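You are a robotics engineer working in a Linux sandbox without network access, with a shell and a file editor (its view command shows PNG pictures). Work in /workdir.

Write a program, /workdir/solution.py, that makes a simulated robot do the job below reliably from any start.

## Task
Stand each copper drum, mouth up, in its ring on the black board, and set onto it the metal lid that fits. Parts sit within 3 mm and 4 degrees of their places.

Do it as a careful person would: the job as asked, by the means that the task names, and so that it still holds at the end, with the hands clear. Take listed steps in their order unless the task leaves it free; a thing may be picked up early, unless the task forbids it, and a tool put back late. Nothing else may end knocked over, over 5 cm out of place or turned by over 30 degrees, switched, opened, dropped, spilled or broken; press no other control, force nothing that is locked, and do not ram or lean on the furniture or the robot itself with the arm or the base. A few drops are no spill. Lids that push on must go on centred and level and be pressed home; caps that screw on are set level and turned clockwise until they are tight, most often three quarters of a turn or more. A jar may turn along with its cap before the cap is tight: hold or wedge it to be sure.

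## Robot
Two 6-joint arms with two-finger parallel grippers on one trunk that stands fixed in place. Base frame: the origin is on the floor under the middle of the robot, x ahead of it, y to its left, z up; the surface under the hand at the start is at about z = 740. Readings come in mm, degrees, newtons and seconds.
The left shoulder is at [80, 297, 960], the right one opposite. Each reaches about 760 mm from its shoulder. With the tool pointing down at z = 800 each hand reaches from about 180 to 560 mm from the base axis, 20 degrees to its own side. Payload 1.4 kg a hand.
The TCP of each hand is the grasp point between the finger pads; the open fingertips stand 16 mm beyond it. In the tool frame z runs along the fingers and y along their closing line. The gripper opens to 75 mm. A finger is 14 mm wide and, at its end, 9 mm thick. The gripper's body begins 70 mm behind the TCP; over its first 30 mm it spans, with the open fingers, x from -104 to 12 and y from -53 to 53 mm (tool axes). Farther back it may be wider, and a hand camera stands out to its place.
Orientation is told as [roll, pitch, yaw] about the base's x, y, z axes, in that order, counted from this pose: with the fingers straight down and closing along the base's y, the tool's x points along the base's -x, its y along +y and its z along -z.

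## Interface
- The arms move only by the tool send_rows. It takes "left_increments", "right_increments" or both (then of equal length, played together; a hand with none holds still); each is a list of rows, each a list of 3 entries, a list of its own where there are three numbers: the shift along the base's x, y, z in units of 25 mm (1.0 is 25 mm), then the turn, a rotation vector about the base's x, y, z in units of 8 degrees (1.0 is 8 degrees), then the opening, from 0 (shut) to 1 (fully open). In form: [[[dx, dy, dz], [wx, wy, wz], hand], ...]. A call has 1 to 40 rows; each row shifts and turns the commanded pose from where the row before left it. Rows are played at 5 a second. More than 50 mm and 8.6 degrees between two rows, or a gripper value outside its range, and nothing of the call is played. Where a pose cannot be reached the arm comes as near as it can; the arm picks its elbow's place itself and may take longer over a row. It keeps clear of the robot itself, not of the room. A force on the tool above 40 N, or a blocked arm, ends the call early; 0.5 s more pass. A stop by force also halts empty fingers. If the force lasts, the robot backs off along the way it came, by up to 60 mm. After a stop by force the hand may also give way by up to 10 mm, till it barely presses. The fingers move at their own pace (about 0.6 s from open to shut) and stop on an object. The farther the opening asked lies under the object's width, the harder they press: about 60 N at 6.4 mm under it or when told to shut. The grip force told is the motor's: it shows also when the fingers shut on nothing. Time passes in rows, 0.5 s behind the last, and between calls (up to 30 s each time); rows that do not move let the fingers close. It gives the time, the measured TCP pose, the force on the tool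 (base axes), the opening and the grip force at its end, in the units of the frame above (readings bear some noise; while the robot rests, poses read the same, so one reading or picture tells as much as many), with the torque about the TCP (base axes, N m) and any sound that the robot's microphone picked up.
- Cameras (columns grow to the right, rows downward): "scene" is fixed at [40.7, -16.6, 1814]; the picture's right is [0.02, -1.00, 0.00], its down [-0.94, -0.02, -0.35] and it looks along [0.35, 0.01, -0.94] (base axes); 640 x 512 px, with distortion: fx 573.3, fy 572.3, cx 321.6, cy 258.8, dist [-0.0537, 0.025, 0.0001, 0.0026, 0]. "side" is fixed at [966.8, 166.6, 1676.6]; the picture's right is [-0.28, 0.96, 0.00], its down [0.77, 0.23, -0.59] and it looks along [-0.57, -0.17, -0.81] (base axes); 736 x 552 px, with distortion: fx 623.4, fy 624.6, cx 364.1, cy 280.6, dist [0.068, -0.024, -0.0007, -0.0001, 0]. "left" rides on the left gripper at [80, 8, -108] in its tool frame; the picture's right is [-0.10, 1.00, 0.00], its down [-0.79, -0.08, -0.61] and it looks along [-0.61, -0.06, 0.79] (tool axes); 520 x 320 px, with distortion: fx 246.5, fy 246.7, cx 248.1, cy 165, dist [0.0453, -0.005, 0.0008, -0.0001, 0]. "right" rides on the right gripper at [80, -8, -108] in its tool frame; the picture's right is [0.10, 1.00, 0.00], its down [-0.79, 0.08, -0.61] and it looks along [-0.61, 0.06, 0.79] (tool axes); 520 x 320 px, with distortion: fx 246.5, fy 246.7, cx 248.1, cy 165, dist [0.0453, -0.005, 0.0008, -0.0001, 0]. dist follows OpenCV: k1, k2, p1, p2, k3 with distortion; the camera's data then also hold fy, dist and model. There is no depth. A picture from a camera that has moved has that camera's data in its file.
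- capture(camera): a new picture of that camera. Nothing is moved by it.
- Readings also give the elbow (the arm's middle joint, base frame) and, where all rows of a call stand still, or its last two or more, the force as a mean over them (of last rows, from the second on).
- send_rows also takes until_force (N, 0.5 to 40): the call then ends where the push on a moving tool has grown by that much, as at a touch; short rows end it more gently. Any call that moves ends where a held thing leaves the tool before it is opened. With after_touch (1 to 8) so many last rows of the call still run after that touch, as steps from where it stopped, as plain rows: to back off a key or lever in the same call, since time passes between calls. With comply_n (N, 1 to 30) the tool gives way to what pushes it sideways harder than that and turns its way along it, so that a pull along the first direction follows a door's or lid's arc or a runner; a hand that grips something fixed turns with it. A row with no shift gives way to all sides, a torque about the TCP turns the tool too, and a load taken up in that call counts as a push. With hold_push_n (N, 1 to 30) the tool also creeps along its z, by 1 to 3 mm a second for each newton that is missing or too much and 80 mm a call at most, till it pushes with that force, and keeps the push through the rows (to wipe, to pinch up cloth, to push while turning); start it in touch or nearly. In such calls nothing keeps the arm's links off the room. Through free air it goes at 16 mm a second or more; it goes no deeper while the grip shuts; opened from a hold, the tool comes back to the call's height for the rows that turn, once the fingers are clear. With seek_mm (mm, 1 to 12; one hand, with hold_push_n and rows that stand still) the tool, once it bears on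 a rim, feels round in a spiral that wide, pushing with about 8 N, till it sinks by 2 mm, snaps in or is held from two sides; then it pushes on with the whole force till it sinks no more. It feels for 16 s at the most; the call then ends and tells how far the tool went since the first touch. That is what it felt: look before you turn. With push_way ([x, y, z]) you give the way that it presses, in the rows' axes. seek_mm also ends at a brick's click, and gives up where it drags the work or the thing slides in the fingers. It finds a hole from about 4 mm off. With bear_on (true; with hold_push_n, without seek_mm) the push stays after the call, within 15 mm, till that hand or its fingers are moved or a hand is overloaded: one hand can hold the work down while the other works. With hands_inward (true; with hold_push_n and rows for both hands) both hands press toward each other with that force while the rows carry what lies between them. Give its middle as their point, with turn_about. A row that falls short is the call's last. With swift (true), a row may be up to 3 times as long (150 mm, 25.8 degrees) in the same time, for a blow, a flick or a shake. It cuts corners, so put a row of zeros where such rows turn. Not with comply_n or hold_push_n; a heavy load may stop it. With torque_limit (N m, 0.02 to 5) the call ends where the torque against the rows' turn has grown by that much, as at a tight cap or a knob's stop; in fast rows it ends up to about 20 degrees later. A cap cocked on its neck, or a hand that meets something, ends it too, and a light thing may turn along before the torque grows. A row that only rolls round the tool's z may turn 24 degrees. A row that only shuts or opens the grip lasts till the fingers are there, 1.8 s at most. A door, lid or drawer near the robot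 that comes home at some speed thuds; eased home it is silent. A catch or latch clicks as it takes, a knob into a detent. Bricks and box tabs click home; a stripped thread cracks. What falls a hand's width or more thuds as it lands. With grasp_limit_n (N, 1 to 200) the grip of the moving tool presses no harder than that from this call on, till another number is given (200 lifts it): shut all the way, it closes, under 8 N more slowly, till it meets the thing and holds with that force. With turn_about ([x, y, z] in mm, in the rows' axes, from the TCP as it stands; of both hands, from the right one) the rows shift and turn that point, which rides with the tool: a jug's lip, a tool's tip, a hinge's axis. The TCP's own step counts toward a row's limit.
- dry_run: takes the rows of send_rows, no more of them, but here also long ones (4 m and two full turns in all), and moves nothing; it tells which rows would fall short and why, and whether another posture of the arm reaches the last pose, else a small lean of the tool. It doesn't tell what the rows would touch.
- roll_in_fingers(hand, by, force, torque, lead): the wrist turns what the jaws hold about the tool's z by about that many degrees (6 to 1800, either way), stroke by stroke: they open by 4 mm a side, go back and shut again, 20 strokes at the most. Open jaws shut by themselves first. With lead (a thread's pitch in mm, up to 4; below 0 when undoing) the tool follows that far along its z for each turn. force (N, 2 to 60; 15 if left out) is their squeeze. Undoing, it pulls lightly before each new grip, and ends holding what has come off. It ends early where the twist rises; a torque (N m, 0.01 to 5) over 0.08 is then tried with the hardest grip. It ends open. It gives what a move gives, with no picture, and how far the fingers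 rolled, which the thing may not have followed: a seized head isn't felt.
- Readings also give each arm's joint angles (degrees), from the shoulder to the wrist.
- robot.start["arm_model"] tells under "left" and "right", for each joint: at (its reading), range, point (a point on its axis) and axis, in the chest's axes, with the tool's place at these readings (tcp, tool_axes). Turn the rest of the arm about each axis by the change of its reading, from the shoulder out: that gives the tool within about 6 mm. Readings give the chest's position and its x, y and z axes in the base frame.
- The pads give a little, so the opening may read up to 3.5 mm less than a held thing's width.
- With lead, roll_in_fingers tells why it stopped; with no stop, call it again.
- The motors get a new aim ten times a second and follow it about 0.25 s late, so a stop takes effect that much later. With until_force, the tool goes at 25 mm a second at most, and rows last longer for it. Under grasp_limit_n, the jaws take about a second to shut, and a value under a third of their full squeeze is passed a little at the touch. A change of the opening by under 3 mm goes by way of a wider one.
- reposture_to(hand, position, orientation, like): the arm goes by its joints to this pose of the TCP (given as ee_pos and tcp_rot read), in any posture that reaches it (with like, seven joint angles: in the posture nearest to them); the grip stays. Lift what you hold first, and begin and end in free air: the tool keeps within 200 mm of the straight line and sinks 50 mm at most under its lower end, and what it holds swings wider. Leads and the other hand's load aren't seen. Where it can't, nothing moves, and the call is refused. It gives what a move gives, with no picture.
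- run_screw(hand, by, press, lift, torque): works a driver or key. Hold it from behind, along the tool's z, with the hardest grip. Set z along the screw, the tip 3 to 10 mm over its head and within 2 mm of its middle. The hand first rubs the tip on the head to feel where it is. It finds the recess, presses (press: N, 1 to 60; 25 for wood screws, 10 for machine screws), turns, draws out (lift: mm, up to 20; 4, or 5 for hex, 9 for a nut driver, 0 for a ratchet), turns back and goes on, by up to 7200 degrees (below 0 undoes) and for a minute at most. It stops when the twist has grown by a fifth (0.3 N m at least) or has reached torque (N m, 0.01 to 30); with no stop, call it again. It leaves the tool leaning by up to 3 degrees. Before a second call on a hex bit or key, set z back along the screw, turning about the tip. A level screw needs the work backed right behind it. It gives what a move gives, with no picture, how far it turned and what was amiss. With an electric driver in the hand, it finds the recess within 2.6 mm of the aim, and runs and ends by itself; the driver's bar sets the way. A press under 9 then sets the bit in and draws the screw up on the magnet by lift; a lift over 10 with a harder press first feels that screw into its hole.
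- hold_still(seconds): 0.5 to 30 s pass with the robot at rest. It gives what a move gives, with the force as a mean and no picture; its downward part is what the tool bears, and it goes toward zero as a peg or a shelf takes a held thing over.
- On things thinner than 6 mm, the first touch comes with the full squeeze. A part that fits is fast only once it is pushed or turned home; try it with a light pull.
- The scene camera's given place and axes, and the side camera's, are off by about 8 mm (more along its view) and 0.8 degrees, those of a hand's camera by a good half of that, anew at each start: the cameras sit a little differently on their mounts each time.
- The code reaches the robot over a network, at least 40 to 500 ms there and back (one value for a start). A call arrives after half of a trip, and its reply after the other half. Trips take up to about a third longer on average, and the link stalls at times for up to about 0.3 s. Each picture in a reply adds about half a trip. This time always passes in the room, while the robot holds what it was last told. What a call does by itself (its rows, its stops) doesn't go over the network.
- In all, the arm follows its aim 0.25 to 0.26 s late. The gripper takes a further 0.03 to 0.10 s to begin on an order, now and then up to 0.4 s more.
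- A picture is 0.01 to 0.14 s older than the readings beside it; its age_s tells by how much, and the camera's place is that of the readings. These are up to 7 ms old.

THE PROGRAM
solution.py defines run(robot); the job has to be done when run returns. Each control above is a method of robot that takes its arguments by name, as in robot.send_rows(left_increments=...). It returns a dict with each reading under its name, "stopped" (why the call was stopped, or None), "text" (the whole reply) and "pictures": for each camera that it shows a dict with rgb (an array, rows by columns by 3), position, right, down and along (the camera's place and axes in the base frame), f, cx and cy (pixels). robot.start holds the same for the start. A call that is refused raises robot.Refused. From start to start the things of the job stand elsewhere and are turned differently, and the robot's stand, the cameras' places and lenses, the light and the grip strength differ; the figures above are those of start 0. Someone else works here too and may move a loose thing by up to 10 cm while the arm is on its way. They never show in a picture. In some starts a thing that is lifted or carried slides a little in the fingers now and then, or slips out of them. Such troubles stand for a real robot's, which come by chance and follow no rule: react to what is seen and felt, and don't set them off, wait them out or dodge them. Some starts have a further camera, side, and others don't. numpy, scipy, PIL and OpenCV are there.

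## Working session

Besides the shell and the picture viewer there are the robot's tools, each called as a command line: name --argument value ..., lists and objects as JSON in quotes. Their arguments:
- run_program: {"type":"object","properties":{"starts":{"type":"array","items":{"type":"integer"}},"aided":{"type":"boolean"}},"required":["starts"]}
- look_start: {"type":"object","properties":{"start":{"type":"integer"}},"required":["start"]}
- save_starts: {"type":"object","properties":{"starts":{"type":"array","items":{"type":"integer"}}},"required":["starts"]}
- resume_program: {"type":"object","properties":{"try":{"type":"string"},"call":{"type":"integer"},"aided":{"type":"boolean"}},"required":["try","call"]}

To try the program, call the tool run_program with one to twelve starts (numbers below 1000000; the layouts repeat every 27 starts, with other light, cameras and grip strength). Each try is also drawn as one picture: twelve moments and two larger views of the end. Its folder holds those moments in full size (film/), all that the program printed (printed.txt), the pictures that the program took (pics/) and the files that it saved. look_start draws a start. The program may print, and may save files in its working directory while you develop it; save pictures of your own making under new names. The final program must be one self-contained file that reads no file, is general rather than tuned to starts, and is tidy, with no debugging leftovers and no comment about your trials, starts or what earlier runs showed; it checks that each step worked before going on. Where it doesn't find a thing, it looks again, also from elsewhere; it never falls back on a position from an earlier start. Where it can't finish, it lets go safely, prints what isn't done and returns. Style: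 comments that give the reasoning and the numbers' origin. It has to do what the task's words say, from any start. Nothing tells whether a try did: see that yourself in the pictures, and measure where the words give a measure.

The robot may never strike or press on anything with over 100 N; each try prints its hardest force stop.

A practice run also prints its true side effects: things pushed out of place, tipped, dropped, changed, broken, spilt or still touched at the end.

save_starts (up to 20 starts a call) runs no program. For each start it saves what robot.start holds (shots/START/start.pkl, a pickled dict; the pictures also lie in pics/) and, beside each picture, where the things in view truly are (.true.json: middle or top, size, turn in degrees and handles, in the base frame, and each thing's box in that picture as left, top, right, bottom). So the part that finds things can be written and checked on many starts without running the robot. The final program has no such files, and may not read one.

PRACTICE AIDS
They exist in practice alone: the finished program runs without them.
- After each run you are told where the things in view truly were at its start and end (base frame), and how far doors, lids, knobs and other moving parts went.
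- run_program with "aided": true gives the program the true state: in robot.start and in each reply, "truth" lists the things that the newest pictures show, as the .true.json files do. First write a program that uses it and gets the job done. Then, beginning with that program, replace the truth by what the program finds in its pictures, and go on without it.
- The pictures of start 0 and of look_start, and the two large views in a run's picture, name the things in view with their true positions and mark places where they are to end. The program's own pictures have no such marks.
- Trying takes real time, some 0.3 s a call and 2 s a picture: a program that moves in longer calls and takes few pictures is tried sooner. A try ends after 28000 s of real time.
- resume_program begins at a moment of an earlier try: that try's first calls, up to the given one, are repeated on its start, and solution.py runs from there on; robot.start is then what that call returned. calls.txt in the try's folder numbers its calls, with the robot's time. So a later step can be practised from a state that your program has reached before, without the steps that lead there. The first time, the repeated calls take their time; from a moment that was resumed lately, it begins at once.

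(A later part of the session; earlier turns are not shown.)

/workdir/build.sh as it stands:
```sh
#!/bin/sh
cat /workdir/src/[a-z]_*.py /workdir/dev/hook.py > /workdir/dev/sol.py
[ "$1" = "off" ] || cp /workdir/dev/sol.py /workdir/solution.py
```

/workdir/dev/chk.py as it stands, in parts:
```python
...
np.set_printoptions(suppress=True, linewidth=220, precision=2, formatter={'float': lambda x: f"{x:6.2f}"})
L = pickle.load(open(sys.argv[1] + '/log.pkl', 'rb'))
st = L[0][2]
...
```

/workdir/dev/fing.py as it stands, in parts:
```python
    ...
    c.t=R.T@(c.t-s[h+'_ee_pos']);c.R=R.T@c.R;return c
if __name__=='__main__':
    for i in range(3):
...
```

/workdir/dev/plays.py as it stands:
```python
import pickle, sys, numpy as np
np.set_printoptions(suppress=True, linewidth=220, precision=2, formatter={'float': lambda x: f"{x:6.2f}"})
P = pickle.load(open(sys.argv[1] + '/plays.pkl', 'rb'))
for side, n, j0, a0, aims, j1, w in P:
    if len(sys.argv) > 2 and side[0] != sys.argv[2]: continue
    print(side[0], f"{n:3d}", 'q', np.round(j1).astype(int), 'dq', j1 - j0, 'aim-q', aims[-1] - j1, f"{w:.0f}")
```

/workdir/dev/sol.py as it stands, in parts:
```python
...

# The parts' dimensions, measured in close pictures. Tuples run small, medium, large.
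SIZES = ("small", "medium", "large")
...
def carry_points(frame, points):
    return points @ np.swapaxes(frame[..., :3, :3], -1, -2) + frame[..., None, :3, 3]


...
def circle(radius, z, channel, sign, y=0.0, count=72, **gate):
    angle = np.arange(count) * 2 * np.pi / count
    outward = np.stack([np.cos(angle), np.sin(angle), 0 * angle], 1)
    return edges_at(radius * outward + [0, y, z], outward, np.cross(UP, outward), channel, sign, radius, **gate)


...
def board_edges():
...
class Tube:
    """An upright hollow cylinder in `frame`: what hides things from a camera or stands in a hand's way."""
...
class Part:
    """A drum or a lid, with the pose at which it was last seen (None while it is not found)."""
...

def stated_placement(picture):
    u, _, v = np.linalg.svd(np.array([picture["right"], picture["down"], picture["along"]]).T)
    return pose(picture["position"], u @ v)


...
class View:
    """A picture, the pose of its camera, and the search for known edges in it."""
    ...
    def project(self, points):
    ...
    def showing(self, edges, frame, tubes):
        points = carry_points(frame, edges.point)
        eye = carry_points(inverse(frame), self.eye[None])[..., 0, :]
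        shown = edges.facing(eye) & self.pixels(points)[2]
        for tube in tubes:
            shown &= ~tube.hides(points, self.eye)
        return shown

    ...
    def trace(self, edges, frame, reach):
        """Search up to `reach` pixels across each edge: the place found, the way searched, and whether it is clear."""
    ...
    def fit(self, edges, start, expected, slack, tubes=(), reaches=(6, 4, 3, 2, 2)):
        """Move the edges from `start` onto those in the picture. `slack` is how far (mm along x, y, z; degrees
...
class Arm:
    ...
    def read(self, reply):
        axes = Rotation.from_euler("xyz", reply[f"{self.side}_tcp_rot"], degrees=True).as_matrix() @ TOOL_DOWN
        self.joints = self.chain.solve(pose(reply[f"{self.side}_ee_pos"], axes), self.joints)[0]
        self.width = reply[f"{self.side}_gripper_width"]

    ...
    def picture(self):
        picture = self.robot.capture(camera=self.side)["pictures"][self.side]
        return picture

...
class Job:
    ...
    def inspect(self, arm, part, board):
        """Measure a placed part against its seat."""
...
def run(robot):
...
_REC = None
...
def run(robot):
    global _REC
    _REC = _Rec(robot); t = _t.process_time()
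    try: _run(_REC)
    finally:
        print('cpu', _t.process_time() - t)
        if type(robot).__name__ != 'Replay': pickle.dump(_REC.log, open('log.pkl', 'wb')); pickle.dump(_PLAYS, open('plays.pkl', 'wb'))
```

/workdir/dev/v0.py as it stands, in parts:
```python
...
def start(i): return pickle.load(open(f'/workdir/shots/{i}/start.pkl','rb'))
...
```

```bash
cd /workdir && grep -v ' mv ' runs/006_start0/printed.txt; python3 dev/plays.py runs/006_start0 l
```

```text
[ 19 p  8] left mount [-5.9 -6.6  6.7] 1.0 [1.1 1.  0.8]
[ 19 p  8]   board 0.97 302 [-8.5  5.7 -3.1  2.  -0.2 -0.3]
[ 19 p  8]   board 0.96 331 [-9.   0.3  0.1  1.3 -0.3 -0.4]
[ 19 p  8]   board 0.95 238 [-5.  -0.6  1.5  1.2 -0.9 -0.1]
[ 19 p  8]   board 0.92 225 [-7.8  0.9 -0.2  1.4 -0.4 -0.1]
[ 28 p 12] right mount [ 2.   2.2 -3.3] 1.0 [1.1 1.  0.8]
[ 28 p 12]   board 0.95 310 [-5.5  1.5  1.1 -0.1 -2.4  5.3]
[ 28 p 12]   board 0.95 332 [-2.9  8.   2.3  1.  -2.4  5.4]
[ 28 p 12]   board 0.94 246 [ 1.5 12.3  7.3  0.3 -3.2  5. ]
[ 28 p 12]   board 0.95 180 [-4.1  0.8  1.1  0.5 -2.4  5. ]
[ 28 p 12] calibrated [336.3 -21.   -0.5  -0.2  -0.6   1.   -1.1  -1.4  -0.5  -1.7  -0.    0.9   1.3  -1.2   4.2] [0.7 0.6 0.4 0.5 0.5 0.4] {'scene': np.float64(0.94), 'side': np.float64(0.87)}
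[ 30 p 14]   found large drum 0.94 [504.   32.8 742. ]
[ 30 p 14]   found small lid 0.94 [ 492.5 -109.1  740.1]
[ 30 p 14]   found medium lid 0.94 [ 434.5 -395.7  741.7]
[ 30 p 14]   found large lid 0.94 [ 566.1 -289.8  740.1]
[ 30 p 14]   found small drum 0.92 [367.4 344.4 738.7]
[ 30 p 14]   found medium drum 0.91 [528.  262.1 742.2]
time_s: 2.4
left_ee_pos: [297.8, 260.5, 1009.8]
left_tcp_rot: [0.4, -0.2, -0.1]
left_wrist_force: [0.3, 0.0, 0.1]
left_torque: [0.0, 0.02, -0.02]
left_gripper_width: 75.0
left_grasp_force: 0.1
left_joint angles: [8.2, 2.8, 0.0, 94.9, 82.2, 90.4, 8.2]
left_elbow: [94.2, 294.5, 1226.1]
right_ee_pos: [304.9, -384.3, 960.1]
right_tcp_rot: [-0.1, 0.6, -0.2]
right_wrist_force: [0.0, 0.9, -0.3]
right_torque: [-0.03, -0.03, -0.02]
right_gripper_width: 75.1
right_grasp_force: 0.0
right_joint angles: [-16.2, 6.9, 0.0, 101.9, 71.7, 90.2, -16.0]
right_elbow: [108.5, -312.9, 1222.5]
chest position: [0.1, 0.1, 960.0]
chest axes: [[1.0, 0.0, 0.0], [0.0, 1.0, 0.0], [0.0, 0.0, 1.0]]
[ 33 p 15] TRY 0 -6 30.0 0.52 [527.1 263.6 736.5]
[ 36 p 16]  open  0.59 moved [-0.3 -0.6  1.1  0.4 -0.4 -0. ] tcp [ 0.5 52.   4.8]
[ 38 p 17]  shut  2.7 0.61 moved [ 2.   1.   2.1 -0.9  1.7  0. ] tcp [-1.1 51.8  4.9]
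[ 40 p 18]   held 0.67 0.77 128 2.7 [-0.8  0.4  0.   0.4  0.4 -0. ] tcp in part [-0.8 51.6 64.5]
[ 46 p 19] TRY 0 0 20.0 0.52 [529.8 267.1 737.5]
[ 49 p 20]  open  0.62 moved [-0.   0.5  0.3  0.3 -0.3 -0. ] tcp [-2.4 50.5  2.5]
[ 51 p 21]  shut  4.5 0.69 moved [ 4.7  2.1  0.5  0.  -0.6 -0. ] tcp [-8.5 50.3 -0.4]
[ 53 p 22]   held 0.68 0.79 119 4.4 [-0.4  0.2  0.   0.4  0.   0. ] tcp in part [-8.1 50.3 59.3]
[ 60 p 23] TRY 0 8 20.0 0.59 [536.  272.8 738. ]
[ 63 p 24]  open  0.66 moved [ 0.7 -0.2 -0.8  0.2 -0.6 -0. ] tcp [-9.9 52.4 -6.3]
[ 65 p 25]  shut  4.9 0.64 moved [-1.1  0.7 -0.7  0.1 -0.6 -0. ] tcp [-8.7 50.8 -7.4]
[ 67 p 26]   held 0.68 0.79 117 4.6 [-0.6  0.5  0.8  0.2 -0.1 -0. ] tcp in part [-8.2 50.3 51.7]
[ 74 p 27] TRY 15 0 0.0 0.76 [534.4 275.7 737.7]
[ 77 p 28]  open  0.58 moved [ 1.4 -2.4 -0.4  0.  -0.3 -0. ] tcp [ 0.3 54.2  3.5]
[ 79 p 29]  shut  3.4 0.67 moved [ 5.1 -0.2  0.6  0.1 -0.3 -0. ] tcp [-2.2 51.7  2.7]
[ 81 p 30]   held 0.64 0.76 129 3.4 [ 0.2 -0.1 -0.5  0.1  0.  -0. ] tcp in part [-2.4 52.  63. ]
[ 87 p 31] TRY 15 10 0.0 0.72 [541.5 280.4 737.7]
[ 90 p 32]  open  0.52 moved [ 0.4 -1.6  1.4  0.3 -0.4 -0. ] tcp [ -5.6  52.1 -12. ]
[ 92 p 33]  shut  5.0 0.61 moved [ 3.  -1.4  0.6  0.3 -0.3 -0. ] tcp [ -6.7  51.  -11.8]
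[ 94 p 34]   held 0.58 0.7 116 4.9 [-0.2  0.2 -0.2  0.3 -0.1 -0. ] tcp in part [-6.4 51.  48.1]
[101 p 35] TRY 25 10 0.0 0.65 [546.1 287.  738.5]
[104 p 36]  open  0.55 moved [ 1.2 -3.  -0.1 -0.3  0.  -0. ] tcp [-1.4 55.4 -8.9]
[106 p 37]  shut  4.4 0.54 moved [ 5.2  3.2  0.6 -1.   1.2  0. ] tcp [-2.8 50.2 -8.2]
[108 p 38]   held 0.64 0.72 105 4.4 [ 0.3 -1.8 -1.4 -1.3 -0.1 -0. ] tcp in part [-3.3 50.7 54.4]
cpu 22.896055336
l   7 q [-72   5  96  80  90   0] dq [-80.35   1.97   1.31  -2.44  -0.32  -8.25] aim-q [ -0.11   0.66  -0.78   0.01  -0.40  -0.16] 75
l  11 q [37 20 72 84 89 12] dq [109.04  15.37 -23.91   4.53  -0.84  11.82] aim-q [  0.48   0.90  -0.87   0.15   0.25   0.74] 75
l  13 q [45 35 63 80 86 45] dq [  7.70  14.84  -9.39  -4.22  -3.52  32.85] aim-q [  0.21   0.86  -1.04  -0.13  -0.35   0.37] 75
l  15 q [55 20 91 57 93 14] dq [  9.89 -14.93  28.52 -23.18   7.05 -30.84] aim-q [  0.14  -0.41  -0.01  -0.08   0.28  -0.48] 75
l  17 q [42 43 62 75 90 56] dq [-12.76  22.84 -29.24  18.24  -2.68  42.53] aim-q [ -0.16   0.96  -0.82   0.30  -0.43   0.62] 75
l  19 q [-71   6  94  80  90   1] dq [-113.13 -37.18  31.96   5.25  -0.21 -55.33] aim-q [ -0.80  -1.12   1.02   0.14  -0.33  -0.83] 75
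l  31 q [-4 53 54 73 91 26] dq [ 67.71  47.12 -39.78  -7.19   1.49  25.51] aim-q [  0.04   0.35   0.42  -0.25   0.31   0.27] 44
l  32 q [-3 53 57 71 91 27] dq [  0.32  -0.02   2.32  -2.29  -0.00   0.42] aim-q [  0.17   0.75   0.20  -0.07   0.36   0.44] 44
l  34 q [-3 54 59 67 92 27] dq [ -0.03   1.75   2.28  -3.61   0.11   0.39] aim-q [  0.24   1.06  -0.11   0.04   0.61   0.18] 44
l  35 q [-3 56 62 63 92 27] dq [  0.12   1.79   2.85  -4.46   0.36  -0.07] aim-q [  0.20   1.06  -0.11  -0.03   0.51  -0.51] 44
l  37 q [-3 56 62 62 93 27] dq [  0.02   0.20  -0.83  -0.04   0.75   0.16] aim-q [  0.13   0.99   0.47   0.15  -0.30  -0.70] 3
l  39 q [-3 56 59 67 93 27] dq [ -0.08   0.09  -3.35   5.27  -0.08  -0.51] aim-q [  0.18  -1.74  -0.31   0.37  -0.29  -0.15] 3
l  41 q [-3 56 61 63 93 28] dq [  0.03   0.25   2.35  -4.59   0.45   0.72] aim-q [  0.18  -0.21   0.90  -0.95  -0.76   0.24] 3
l  42 q [-3 56 61 63 93 28] dq [ -0.10   0.10  -0.14   0.22   0.13   0.01] aim-q [  0.28  -0.31   1.05  -1.18  -0.89   0.24] 44
l  43 q [-3 53 55 72 93 28] dq [  0.14  -3.20  -6.38   8.94  -0.57   0.02] aim-q [  0.14  -0.86  -0.34   0.10  -0.32   0.22] 44
l  44 q [-3 55 50 75 91 18] dq [  0.20   2.07  -4.63   3.03  -1.75  -9.92] aim-q [  0.13   0.86  -0.61   0.28  -0.47  -0.54] 44
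l  45 q [-3 56 52 72 91 17] dq [ -0.02   0.63   1.75  -2.39   0.32  -0.41] aim-q [  0.10   0.96   0.26  -0.15   0.26  -0.39] 44
l  47 q [-3 58 54 69 92 17] dq [ -0.14   2.65   2.14  -3.15   0.30   0.01] aim-q [ -0.01   0.52   0.24  -0.60   0.47   0.09] 44
l  48 q [-3 59 56 65 92 17] dq [  0.07   0.97   2.28  -4.62   0.32   0.18] aim-q [  0.04   0.55   0.99  -0.90   0.37   0.18] 44
l  50 q [-3 59 58 64 92 17] dq [  0.02  -0.01   0.78  -0.70   0.09   0.06] aim-q [  0.01   0.68  -0.04  -0.02   0.28   0.16] 4
l  52 q [-3 59 54 68 93 17] dq [ -0.08   0.07  -3.16   4.59   0.50   0.05] aim-q [  0.07  -2.08  -0.82   0.69  -0.19   0.11] 4
l  54 q [-3 59 57 64 92 18] dq [  0.18   0.04   2.49  -4.46  -0.10   0.16] aim-q [  0.07  -0.51   0.40  -0.18  -1.19   0.04] 4
l  55 q [-3 59 57 64 93 18] dq [ -0.12   0.03   0.02   0.01   0.19  -0.02] aim-q [  0.19  -0.53   0.37  -0.19  -1.38   0.06] 45
l  56 q [-3 56 50 73 92 17] dq [  0.04  -3.04  -7.07   9.68  -1.02  -0.07] aim-q [  0.15  -1.14  -0.42   0.34  -0.37   0.13] 45
l  57 q [-3 56 49 74 92 18] dq [ -0.03  -0.09  -0.77   0.77   0.03   0.07] aim-q [  0.18  -1.13  -0.70   0.70  -0.40   0.07] 45
l  58 q [-3 56 48 76 91 17] dq [ -0.37  -0.35  -1.03   1.84  -0.15  -0.77] aim-q [ -0.16  -0.80   0.26   0.02  -0.42  -0.12] 45
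l  59 q [-3 56 53 71 92 17] dq [  0.11   0.65   4.10  -4.62   0.07   0.21] aim-q [ -0.08   0.53   1.40  -0.66  -0.51   0.48] 45
l  61 q [-4 59 55 68 92 17] dq [ -0.35   2.81   1.83  -3.21   0.10  -0.05] aim-q [ -0.14   0.68   0.41  -0.35   0.22   0.03] 45
l  62 q [-4 61 56 64 92 17] dq [ -0.03   1.56   1.91  -4.04   0.17   0.07] aim-q [ -0.02   0.78   0.45  -0.41   0.16  -0.28] 45
l  64 q [-4 61 57 64 92 17] dq [ -0.08   0.18  -0.14   0.06  -0.23  -0.01] aim-q [  0.03   0.79   0.21  -0.22   0.38  -0.23] 5
l  66 q [-4 61 54 68 92 17] dq [  0.10  -0.04  -2.97   4.66   0.70   0.02] aim-q [ -0.08  -2.11  -0.39   0.29  -0.36  -0.24] 5
l  68 q [-4 61 56 64 92 17] dq [ -0.15   0.22   2.37  -4.15  -0.57  -0.04] aim-q [ -0.13  -0.48   0.59  -0.97  -1.14  -0.24] 5
l  69 q [-4 61 56 63 91 17] dq [ -0.01  -0.00   0.06  -0.58  -0.36  -0.02] aim-q [ -0.12  -0.47   0.53  -0.39  -0.78  -0.23] 44
l  70 q [-4 58 49 74 91 17] dq [ -0.17  -2.92  -7.44  10.09  -0.54  -0.17] aim-q [  0.05  -1.46   0.62  -0.51  -0.23  -0.06] 44
l  71 q [-4 58 46 76 91 17] dq [  0.04  -0.14  -2.55   2.72   0.10   0.04] aim-q [  0.01  -1.51   0.61  -0.49  -0.33  -0.10] 44
l  72 q [-3 42 74 49 91 -2] dq [  1.06 -15.88  27.53 -26.87  -0.34 -19.07] aim-q [  0.23  -0.81   0.59  -0.58  -0.28  -0.30] 44
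l  73 q [-3 43 75 48 91 -3] dq [ -0.16   0.82   0.52  -1.14   0.02  -0.35] aim-q [ -0.14   0.95   0.63  -0.87  -0.10  -0.14] 44
l  75 q [-3 47 75 44 91 -3] dq [  0.22   3.95   0.82  -4.37   0.30   0.02] aim-q [  0.12   0.57   0.03  -0.33   0.46   0.18] 44
l  76 q [-3 50 74 41 91 -2] dq [ -0.12   2.94  -1.16  -2.38   0.24   0.28] aim-q [  0.00   0.87  -0.80  -0.41   0.36   0.20] 44
l  78 q [-3 50 74 42 91 -2] dq [ -0.02   0.21  -0.38   0.13  -0.13   0.24] aim-q [ -0.02   0.72  -0.50  -0.48   0.51  -0.01] 3
l  80 q [-3 49 72 46 92 -2] dq [ -0.07  -0.47  -1.66   4.60   0.56  -0.08] aim-q [  0.04  -1.99  -1.18   0.14  -0.07   0.07] 3
l  82 q [-3 49 74 41 91 -2] dq [  0.05   0.10   1.59  -4.75  -0.21  -0.10] aim-q [  0.11  -0.18  -0.08  -0.81  -1.13   0.30] 3
l  83 q [-3 49 74 41 91 -2] dq [ -0.02   0.03  -0.05   0.05  -0.70  -0.01] aim-q [  0.13  -0.21  -0.03  -0.85  -0.42   0.31] 44
l  84 q [-3 45 68 50 91 -2] dq [  0.07  -4.33  -5.61   8.44   0.06   0.09] aim-q [  0.06  -0.46  -1.13   0.70  -0.48   0.22] 44
l  85 q [-3 42 73 51 90 -3] dq [ -0.39  -2.86   4.79   0.78  -0.41  -0.50] aim-q [ -0.10  -0.28  -0.05   0.24  -0.30  -0.23] 44
l  86 q [-3 43 76 46 90 -3] dq [ -0.04   1.13   2.81  -4.84   0.04  -0.03] aim-q [  0.14   1.28   0.04  -0.42   0.35  -0.03] 44
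l  88 q [-4 48 75 43 91 -3] dq [ -0.43   4.65  -1.03  -2.86   0.21  -0.38] aim-q [  0.10   1.00  -0.85  -0.21   0.55  -0.11] 44
l  89 q [-3 51 74 40 91 -3] dq [  0.30   3.41  -0.76  -2.46   0.11  -0.01] aim-q [  0.33   0.96  -0.82  -0.36   0.60   0.10] 44
l  91 q [-3 52 74 40 91 -3] dq [  0.18   0.37  -0.48   0.04   0.27   0.13] aim-q [  0.12   0.64  -0.47  -0.27   0.28  -0.01] 5
l  93 q [-3 51 73 45 91 -3] dq [ -0.11  -0.84  -1.02   4.38   0.25  -0.01] aim-q [  0.21  -1.81  -1.59   0.52   0.04   0.01] 5
l  95 q [-3 52 73 41 92 -3] dq [  0.08   0.74   0.30  -3.89   0.21  -0.15] aim-q [  0.25  -0.29   0.20  -1.04  -0.99   0.22] 5
l  96 q [-3 52 73 41 91 -3] dq [  0.04  -0.01   0.06  -0.03  -0.29   0.04] aim-q [  0.21  -0.28   0.14  -1.01  -0.70   0.18] 44
l  97 q [-3 47 68 49 91 -3] dq [  0.01  -4.32  -4.86   7.99  -0.04   0.12] aim-q [  0.20  -0.91  -1.03   0.69  -0.66   0.06] 44
l  98 q [-3 46 66 52 91 -3] dq [ -0.05  -0.83  -2.37   2.90  -0.00   0.06] aim-q [  0.25  -0.83  -0.84   0.71  -0.66  -0.00] 44
l  99 q [-4 34 88 33 89 -3] dq [ -0.77 -12.07  22.11 -18.26  -1.74  -0.09] aim-q [ -0.09  -1.32   1.13  -0.66  -0.39  -0.20] 44
l 100 q [-4 35 92 28 90 -3] dq [  0.07   0.55   4.23  -5.49   0.25  -0.01] aim-q [  0.02   0.89   0.56  -0.39   0.22  -0.20] 44
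l 102 q [-4 41 89 26 90 -4] dq [ -0.54   5.96  -2.86  -1.69   0.02  -0.43] aim-q [ -0.33   1.01  -1.12  -0.22   0.00  -0.56] 44
l 103 q [-5 45 86 24 90 -4] dq [ -0.29   4.56  -2.94  -1.93  -0.10  -0.63] aim-q [ -0.17   1.03  -0.93  -0.51  -0.04  -0.21] 44
l 105 q [-5 45 87 23 90 -4] dq [ -0.07   0.03  -0.06  -0.86   0.18  -0.07] aim-q [ -0.14   1.03  -0.93   0.40  -0.22  -0.12] 4
l 107 q [-5 45 85 29 90 -4] dq [ -0.01  -0.62  -1.66   6.20   0.04   0.03] aim-q [ -0.11  -2.05  -1.13  -0.52  -0.24  -0.06] 4
l 109 q [-5 45 87 23 90 -5] dq [ -0.18   0.20   1.60  -6.29   0.01  -0.12] aim-q [  0.05  -0.02  -0.31  -1.45  -0.35   0.24] 4
l 110 q [-5 45 87 22 90 -5] dq [  0.01  -0.07   0.21  -1.34   0.01   0.05] aim-q [  0.04   0.05  -0.52  -0.11  -0.36   0.18] 44
l 111 q [-5 40 82 30 90 -5] dq [  0.01  -4.71  -4.90   8.82  -0.11  -0.05] aim-q [  0.03  -1.07  -0.87   0.86  -0.26   0.23] 44
l 112 q [ 18  15 105  61  91  18] dq [ 23.02 -25.37  23.06  30.32   1.25  22.95] aim-q [  0.16  -0.19  -0.03   0.24   0.55   0.43] 44
l 113 q [ 18  15 105  61  91  19] dq [ -0.01   0.05   0.05  -0.00  -0.03   0.19] aim-q [  0.23  -0.30   0.21   0.28   0.34   0.41] 44
l 114 q [ 19  15 105  60  91  19] dq [  0.52  -0.01   0.00  -0.31  -0.00   0.22] aim-q [  0.30   0.14  -0.11   0.02   0.06   0.20] 44
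l 115 q [ 18  15 105  60  91  19] dq [ -0.37  -0.02   0.04  -0.23  -0.03   0.13] aim-q [ -0.38   0.06  -0.71  -0.07  -0.15  -0.07] 44
l 116 q [ 18  15 105  60  91  19] dq [  0.11   0.01  -0.04   0.10  -0.13   0.11] aim-q [ -0.30   0.52  -0.73   0.44  -0.32  -0.02] 44
l 117 q [ 18  15 104  60  91  19] dq [  0.06   0.13  -0.84   0.14  -0.12  -0.04] aim-q [  0.04   0.44  -0.22  -0.12  -0.41   0.12] 44
l 118 q [ 18  15 104  60  91  19] dq [ -0.20   0.03  -0.04   0.01   0.00   0.00] aim-q [ -0.21   0.31  -0.25   0.12  -0.31   0.28] 44
l 119 q [ 18  15 104  61  90  20] dq [ -0.25  -0.08   0.09   0.27  -0.41   0.85] aim-q [ -0.26   0.33   0.01   0.52  -0.47   0.11] 44
l 120 q [ 18  15 104  61  90  20] dq [  0.32   0.07  -0.03   0.22   0.12   0.62] aim-q [  0.03   0.61   0.16   0.17   0.07   0.38] 44
l 121 q [ 19  16 104  61  90  21] dq [  0.55   0.60  -0.01  -0.04   0.01   0.45] aim-q [  0.29   0.60   0.33  -0.33   0.06   0.23] 44
l 122 q [ 19  16 104  61  90  21] dq [ -0.29   0.12   0.09   0.07  -0.10  -0.19] aim-q [  0.00   0.66   0.44  -0.09  -0.37   0.12] 44
l 123 q [ 18  16 105  61  90  20] dq [ -0.21  -0.10   0.97  -0.33   0.02  -0.22] aim-q [  0.02   0.23   0.25   0.02  -0.24   0.22] 44
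l 124 q [ 19  16 105  60  90  21] dq [  0.22   0.31   0.03  -0.70  -0.08   0.02] aim-q [  0.52   0.52   0.50  -0.28  -0.13   0.51] 44
l 125 q [ 19  16 106  59  90  21] dq [  0.64  -0.01   0.87  -0.63   0.01   0.74] aim-q [  0.33   0.25   0.45  -0.24  -0.43   0.19] 44
l 126 q [ 19  16 107  59  90  21] dq [ -0.01   0.35   0.32  -0.37  -0.32  -0.31] aim-q [  0.36   0.80   0.22  -0.16  -0.28   0.01] 44
l 127 q [ 19  17 107  59  90  21] dq [ -0.30   0.58   0.13   0.22  -0.37   0.29] aim-q [  0.09   0.50   0.35   0.21  -0.25   0.49] 44
l 128 q [ 19  17 107  59  90  22] dq [ -0.05   0.57   0.21  -0.21   0.08   0.34] aim-q [  0.00   0.64  -0.05   0.08  -0.22   0.61] 44
l 129 q [ 19  17 107  59  90  22] dq [ -0.18   0.10  -0.16  -0.07  -0.07   0.32] aim-q [  0.25   0.27  -0.49  -0.47   0.08   0.73] 44
l 130 q [ 19  17 107  58  90  23] dq [  0.13  -0.09   0.05  -0.56   0.10   0.75] aim-q [  0.04  -0.12  -0.16  -0.49  -0.34   0.26] 44
l 131 q [ 18  17 107  58  90  23] dq [ -0.98   0.05  -0.06  -0.02  -0.09   0.03] aim-q [  0.01   0.01  -0.36  -0.42  -0.28   0.33] 44
l 132 q [ 18  17 107  58  90  23] dq [  0.20  -0.03   0.08  -0.02   0.08   0.40] aim-q [  0.12  -0.31   0.20  -0.07   0.03   0.46] 44
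l 133 q [13 39 71 54 94 13] dq [ -5.08  21.78 -35.48  -3.93   4.86  -9.84] aim-q [ -0.23   0.20   0.65  -0.54   0.28  -0.38] 44
l 134 q [13 39 71 54 94 13] dq [  0.07   0.06  -0.09  -0.20  -0.07  -0.43] aim-q [  0.05   0.51   0.78  -0.98   0.29  -0.30] 44
l 135 q [12 39 71 53 94 13] dq [ -0.62   0.10   0.06  -1.03  -0.22  -0.07] aim-q [  0.03   0.53   0.46  -0.41   0.04  -0.10] 44
l 136 q [13 40 71 53 95 13] dq [  0.14   0.54   0.00   0.29   0.49   0.29] aim-q [  0.05   0.58   0.46  -0.24   0.17   0.13] 44
l 137 q [12 40 71 53 95 13] dq [ -0.99   0.46   0.01   0.03  -0.04  -0.05] aim-q [ -0.03   0.68   0.60  -0.08   0.38   0.35] 44
l 138 q [12 40 71 53 95 13] dq [  0.18  -0.12   0.16  -0.13   0.02   0.36] aim-q [ -0.06   0.63  -0.41  -0.00  -0.01   0.48] 44
l 139 q [12 40 71 53 95 13] dq [ -0.15   0.08  -0.16   0.07  -0.04  -0.14] aim-q [ -0.04   0.58  -0.63  -0.30   0.03  -0.04] 44
l 140 q [12 40 71 52 95 13] dq [  0.06  -0.01  -0.38  -0.92   0.12  -0.03] aim-q [  0.03   0.55  -0.78  -0.46   0.14  -0.15] 44
l 141 q [12 40 71 52 95 13] dq [ -0.07   0.02   0.01  -0.05  -0.04  -0.45] aim-q [ -0.13   0.42   0.02  -0.44   0.21  -0.37] 44
l 142 q [12 40 71 52 95 13] dq [  0.25   0.04   0.23  -0.27  -0.01  -0.05] aim-q [  0.36   0.79   0.28  -0.14   0.64  -0.15] 44
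l 143 q [12 40 71 52 95 13] dq [  0.45  -0.01   0.06  -0.06  -0.01  -0.05] aim-q [  0.18   0.73  -0.45   0.38  -0.22  -0.21] 44
l 144 q [12 40 71 52 95 13] dq [ -0.05  -0.04   0.01   0.09  -0.18   0.14] aim-q [  0.14   0.30  -0.18   0.20  -0.24  -0.12] 44
l 145 q [12 40 71 52 94 12] dq [ -0.05   0.18   0.02  -0.03  -0.61  -0.52] aim-q [ -0.02   0.75  -0.05   0.01  -0.50  -0.19] 44
l 146 q [12 40 71 53 93 12] dq [  0.22   0.04  -0.06   0.74  -0.51  -0.13] aim-q [  0.25   0.69  -0.11   0.02  -0.57  -0.33] 44
l 147 q [12 41 71 53 93 12] dq [ -0.05   0.22  -0.12  -0.05  -0.71   0.06] aim-q [  0.08   0.74  -0.30  -0.21  -0.58  -0.06] 44
l 148 q [13 41 71 53 92 12] dq [  0.17   0.17  -0.46   0.09  -0.37   0.35] aim-q [  0.27   0.35   0.23  -0.88  -0.42   0.22] 44
l 149 q [13 41 71 53 92 13] dq [  0.11   0.44   0.10  -0.40  -0.28   0.22] aim-q [  0.22   0.95  -0.22  -0.23  -0.23   0.25] 44
l 150 q [13 41 71 53 92 12] dq [  0.04  -0.00  -0.01   0.32  -0.02  -0.52] aim-q [  0.17   0.70  -0.60   0.83  -0.25  -0.14] 44
l 151 q [13 41 71 54 92 12] dq [ -0.16   0.18  -0.18   1.06   0.17  -0.00] aim-q [  0.04   0.83  -0.65   0.38   0.04  -0.20] 44
l 152 q [12 42 70 54 92 12] dq [ -0.15   0.03  -0.41  -0.03  -0.00   0.03] aim-q [ -0.02   0.35  -0.56  -0.25   0.58   0.49] 44
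l 153 q [12 41 70 53 92 12] dq [ -0.49  -0.05  -0.41  -0.39  -0.63  -0.03] aim-q [ -0.10  -0.13  -0.95  -0.29  -0.19   0.00] 44
```

```bash
cd /workdir && cat > dev/replay.py <<'E'
"""python3 dev/replay.py RUN [solution-file] : replays the logged replies; every View.fit result is kept in FITS."""
import sys, pickle, glob, os, numpy as np, cv2, re
class Done(BaseException): pass
class Replay:
    class Refused(Exception): pass
    def __init__(s, run):
        s.log = pickle.load(open(run + '/log.pkl', 'rb')); s.i = 0
        s.files = [f for f in sorted(glob.glob(run + '/pics/*.png'), key=lambda f: int(os.path.basename(f).split('_')[0])) if not os.path.basename(f).startswith('000')]
        s.p = 0; s.start = s.log[0][2]
        for c, p in s.start['pictures'].items(): p['rgb'] = cv2.imread(f'{run}/pics/000_{c}.png')[..., ::-1]
    def __getattr__(s, k):
        def f(**kw):
            s.i += 1
            if s.i >= len(s.log) or s.log[s.i][0] != k: raise Done(f'call {s.i}: {k}')
            o = dict(s.log[s.i][2]); o['pictures'] = {c: dict(p) for c, p in o['pictures'].items()}
            for c, p in o['pictures'].items():
                assert s.files[s.p].endswith(c + '.png'), (s.files[s.p], c)
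                p['rgb'] = cv2.imread(s.files[s.p])[..., ::-1]; p['file'] = s.files[s.p]; s.p += 1
            return o
        return f
def harvest(run, quiet=True):
    """Re-run the run's own solution; returns its module dict and a list of fits (picture, placement, tint, free, edges, pose, tubes, match, caller)."""
    import runpy, io, contextlib, inspect
    g = {'__name__': 'sol_replay'}; import types
    mod = types.ModuleType('sol_replay'); sys.modules['sol_replay'] = mod
    exec(compile(open(run + '/solution.py').read(), 'solution.py', 'exec'), mod.__dict__)
    V = mod.View; fits = []; init, fit = V.__init__, V.fit
    def i2(self, picture, *a, **k): init(self, picture, *a, **k); self.picture = picture
    def f2(self, edges, start, expected, slack, tubes=(), *a, **k):
        m = fit(self, edges, start, expected, slack, tubes, *a, **k)
        st = [f.function for f in inspect.stack(0)[1:7]]
        part = next((f.frame.f_locals['part'] for f in inspect.stack(0)[1:7] if 'part' in f.frame.f_locals), None)
        fits.append(dict(file=self.picture.get('file'), cam={k: v for k, v in self.picture.items() if k != 'rgb'}, placement=self.placement, tint=self.tint, free=np.packbits(self.free), pose=m.pose, start=start, score=m.score, share=m.share, count=m.count,
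                         tubes=[(t.frame, t.inner, t.outer, t.foot, t.top) for t in tubes], stack=st, name=part.name if part is not None and edges is part.edges else 'board', call=mod._REC.n))
        return m
    V.__init__, V.fit = i2, f2
    with contextlib.redirect_stdout(io.StringIO() if quiet else sys.stdout):
        try: mod.run(Replay(run))
        except Done as e: print('done', e, file=sys.stderr)
        except Exception as e: print('exc', repr(e), file=sys.stderr)
    best = {}
    for f in fits:
        k = (f['file'], f['name'])
        if k not in best or f['score'] > best[k]['score']: best[k] = f
    out = list(best.values()); pickle.dump(out, open(run + '/fits.pkl', 'wb'))
    return out
if __name__ == '__main__':
    for r in sys.argv[1:]: print(r, len(harvest(r)))
E
cat > dev/ov.py <<'E'
import sys, pickle, os; sys.path.insert(0, '/workdir/dev')
from sol import *
import replay
def fits(run):
    return pickle.load(open(run + '/fits.pkl', 'rb')) if os.path.exists(run + '/fits.pkl') else replay.harvest(run)
def view_of(f):
    rgb = cv2.imread(f['file'])[..., ::-1]; v = View({**f['cam'], 'rgb': rgb}, f['placement'], f['tint'])
    v.free = np.unpackbits(f['free'])[:rgb.shape[0] * rgb.shape[1]].reshape(rgb.shape[:2]); return v
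def edges_of(f):
    if f['name'] == 'board': return board_edges()
    s, k = f['name'].split(); return Part(k, SIZES.index(s)).edges
def draw(f, frame=None, S=3, v=None, e=None):
    v = v or view_of(f); e = e or edges_of(f); frame = f['pose'] if frame is None else frame
    e = e[v.showing(e, frame, [Tube(*t) for t in f['tubes']])]
    img = cv2.resize(cv2.imread(f['file']), None, fx=S, fy=S, interpolation=cv2.INTER_CUBIC)
    P = v.project(carry_points(frame, e.point))
    if not len(P): return img
    found, n, clear = v.trace(e, frame, 2); ok = clear & (np.abs(((P - found) * n).sum(1)) < .9)
    for p, o, c in zip(P, ok, clear):
        cv2.circle(img, tuple(np.rint((p + .5) * S * 4 - 2).astype(int)), 6, (0, 255, 0) if o else (0, 255, 255) if c else (0, 0, 255), -1, cv2.LINE_AA, 2)
    lo = np.maximum((P.min(0) - 22) * S, 0).astype(int); hi = ((P.max(0) + 22) * S).astype(int)
    img = img[lo[1]:hi[1], lo[0]:hi[0]].copy()
    cv2.putText(img, f"{f['call']} {f['name']} {f['score']:.2f}", (3, 14), 0, .5, (255, 255, 0), 1)
    return img
def sheet(imgs, path, cols=3, w=520, h=440):
    cells = []
    for im in imgs:
        k = min(w / im.shape[1], h / im.shape[0]); im = cv2.resize(im, None, fx=k, fy=k, interpolation=cv2.INTER_AREA)
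        c = np.zeros((h, w, 3), np.uint8); c[:im.shape[0], :im.shape[1]] = im[:h, :w]; cells.append(c)
    while len(cells) % cols: cells.append(np.zeros((h, w, 3), np.uint8))
    cv2.imwrite(path, np.vstack([np.hstack(cells[i:i + cols]) for i in range(0, len(cells), cols)]))
if __name__ == '__main__':
    F = fits(sys.argv[1]); want = sys.argv[2:]
    sel = [f for w in want for f in F if f['call'] == int(w.split(':')[0]) and (':' not in w or w.split(':')[1] in f['name'])]
    sheet([draw(f) for f in sel], '/tmp/m.png', cols=3 if len(sel) > 4 else 2, w=520 if len(sel) > 4 else 700, h=440 if len(sel) > 4 else 520)
E
export OMP_NUM_THREADS=1; python3 dev/ov.py runs/006_start0 33 36 38 74 90 108
```

```text
(no output)
```

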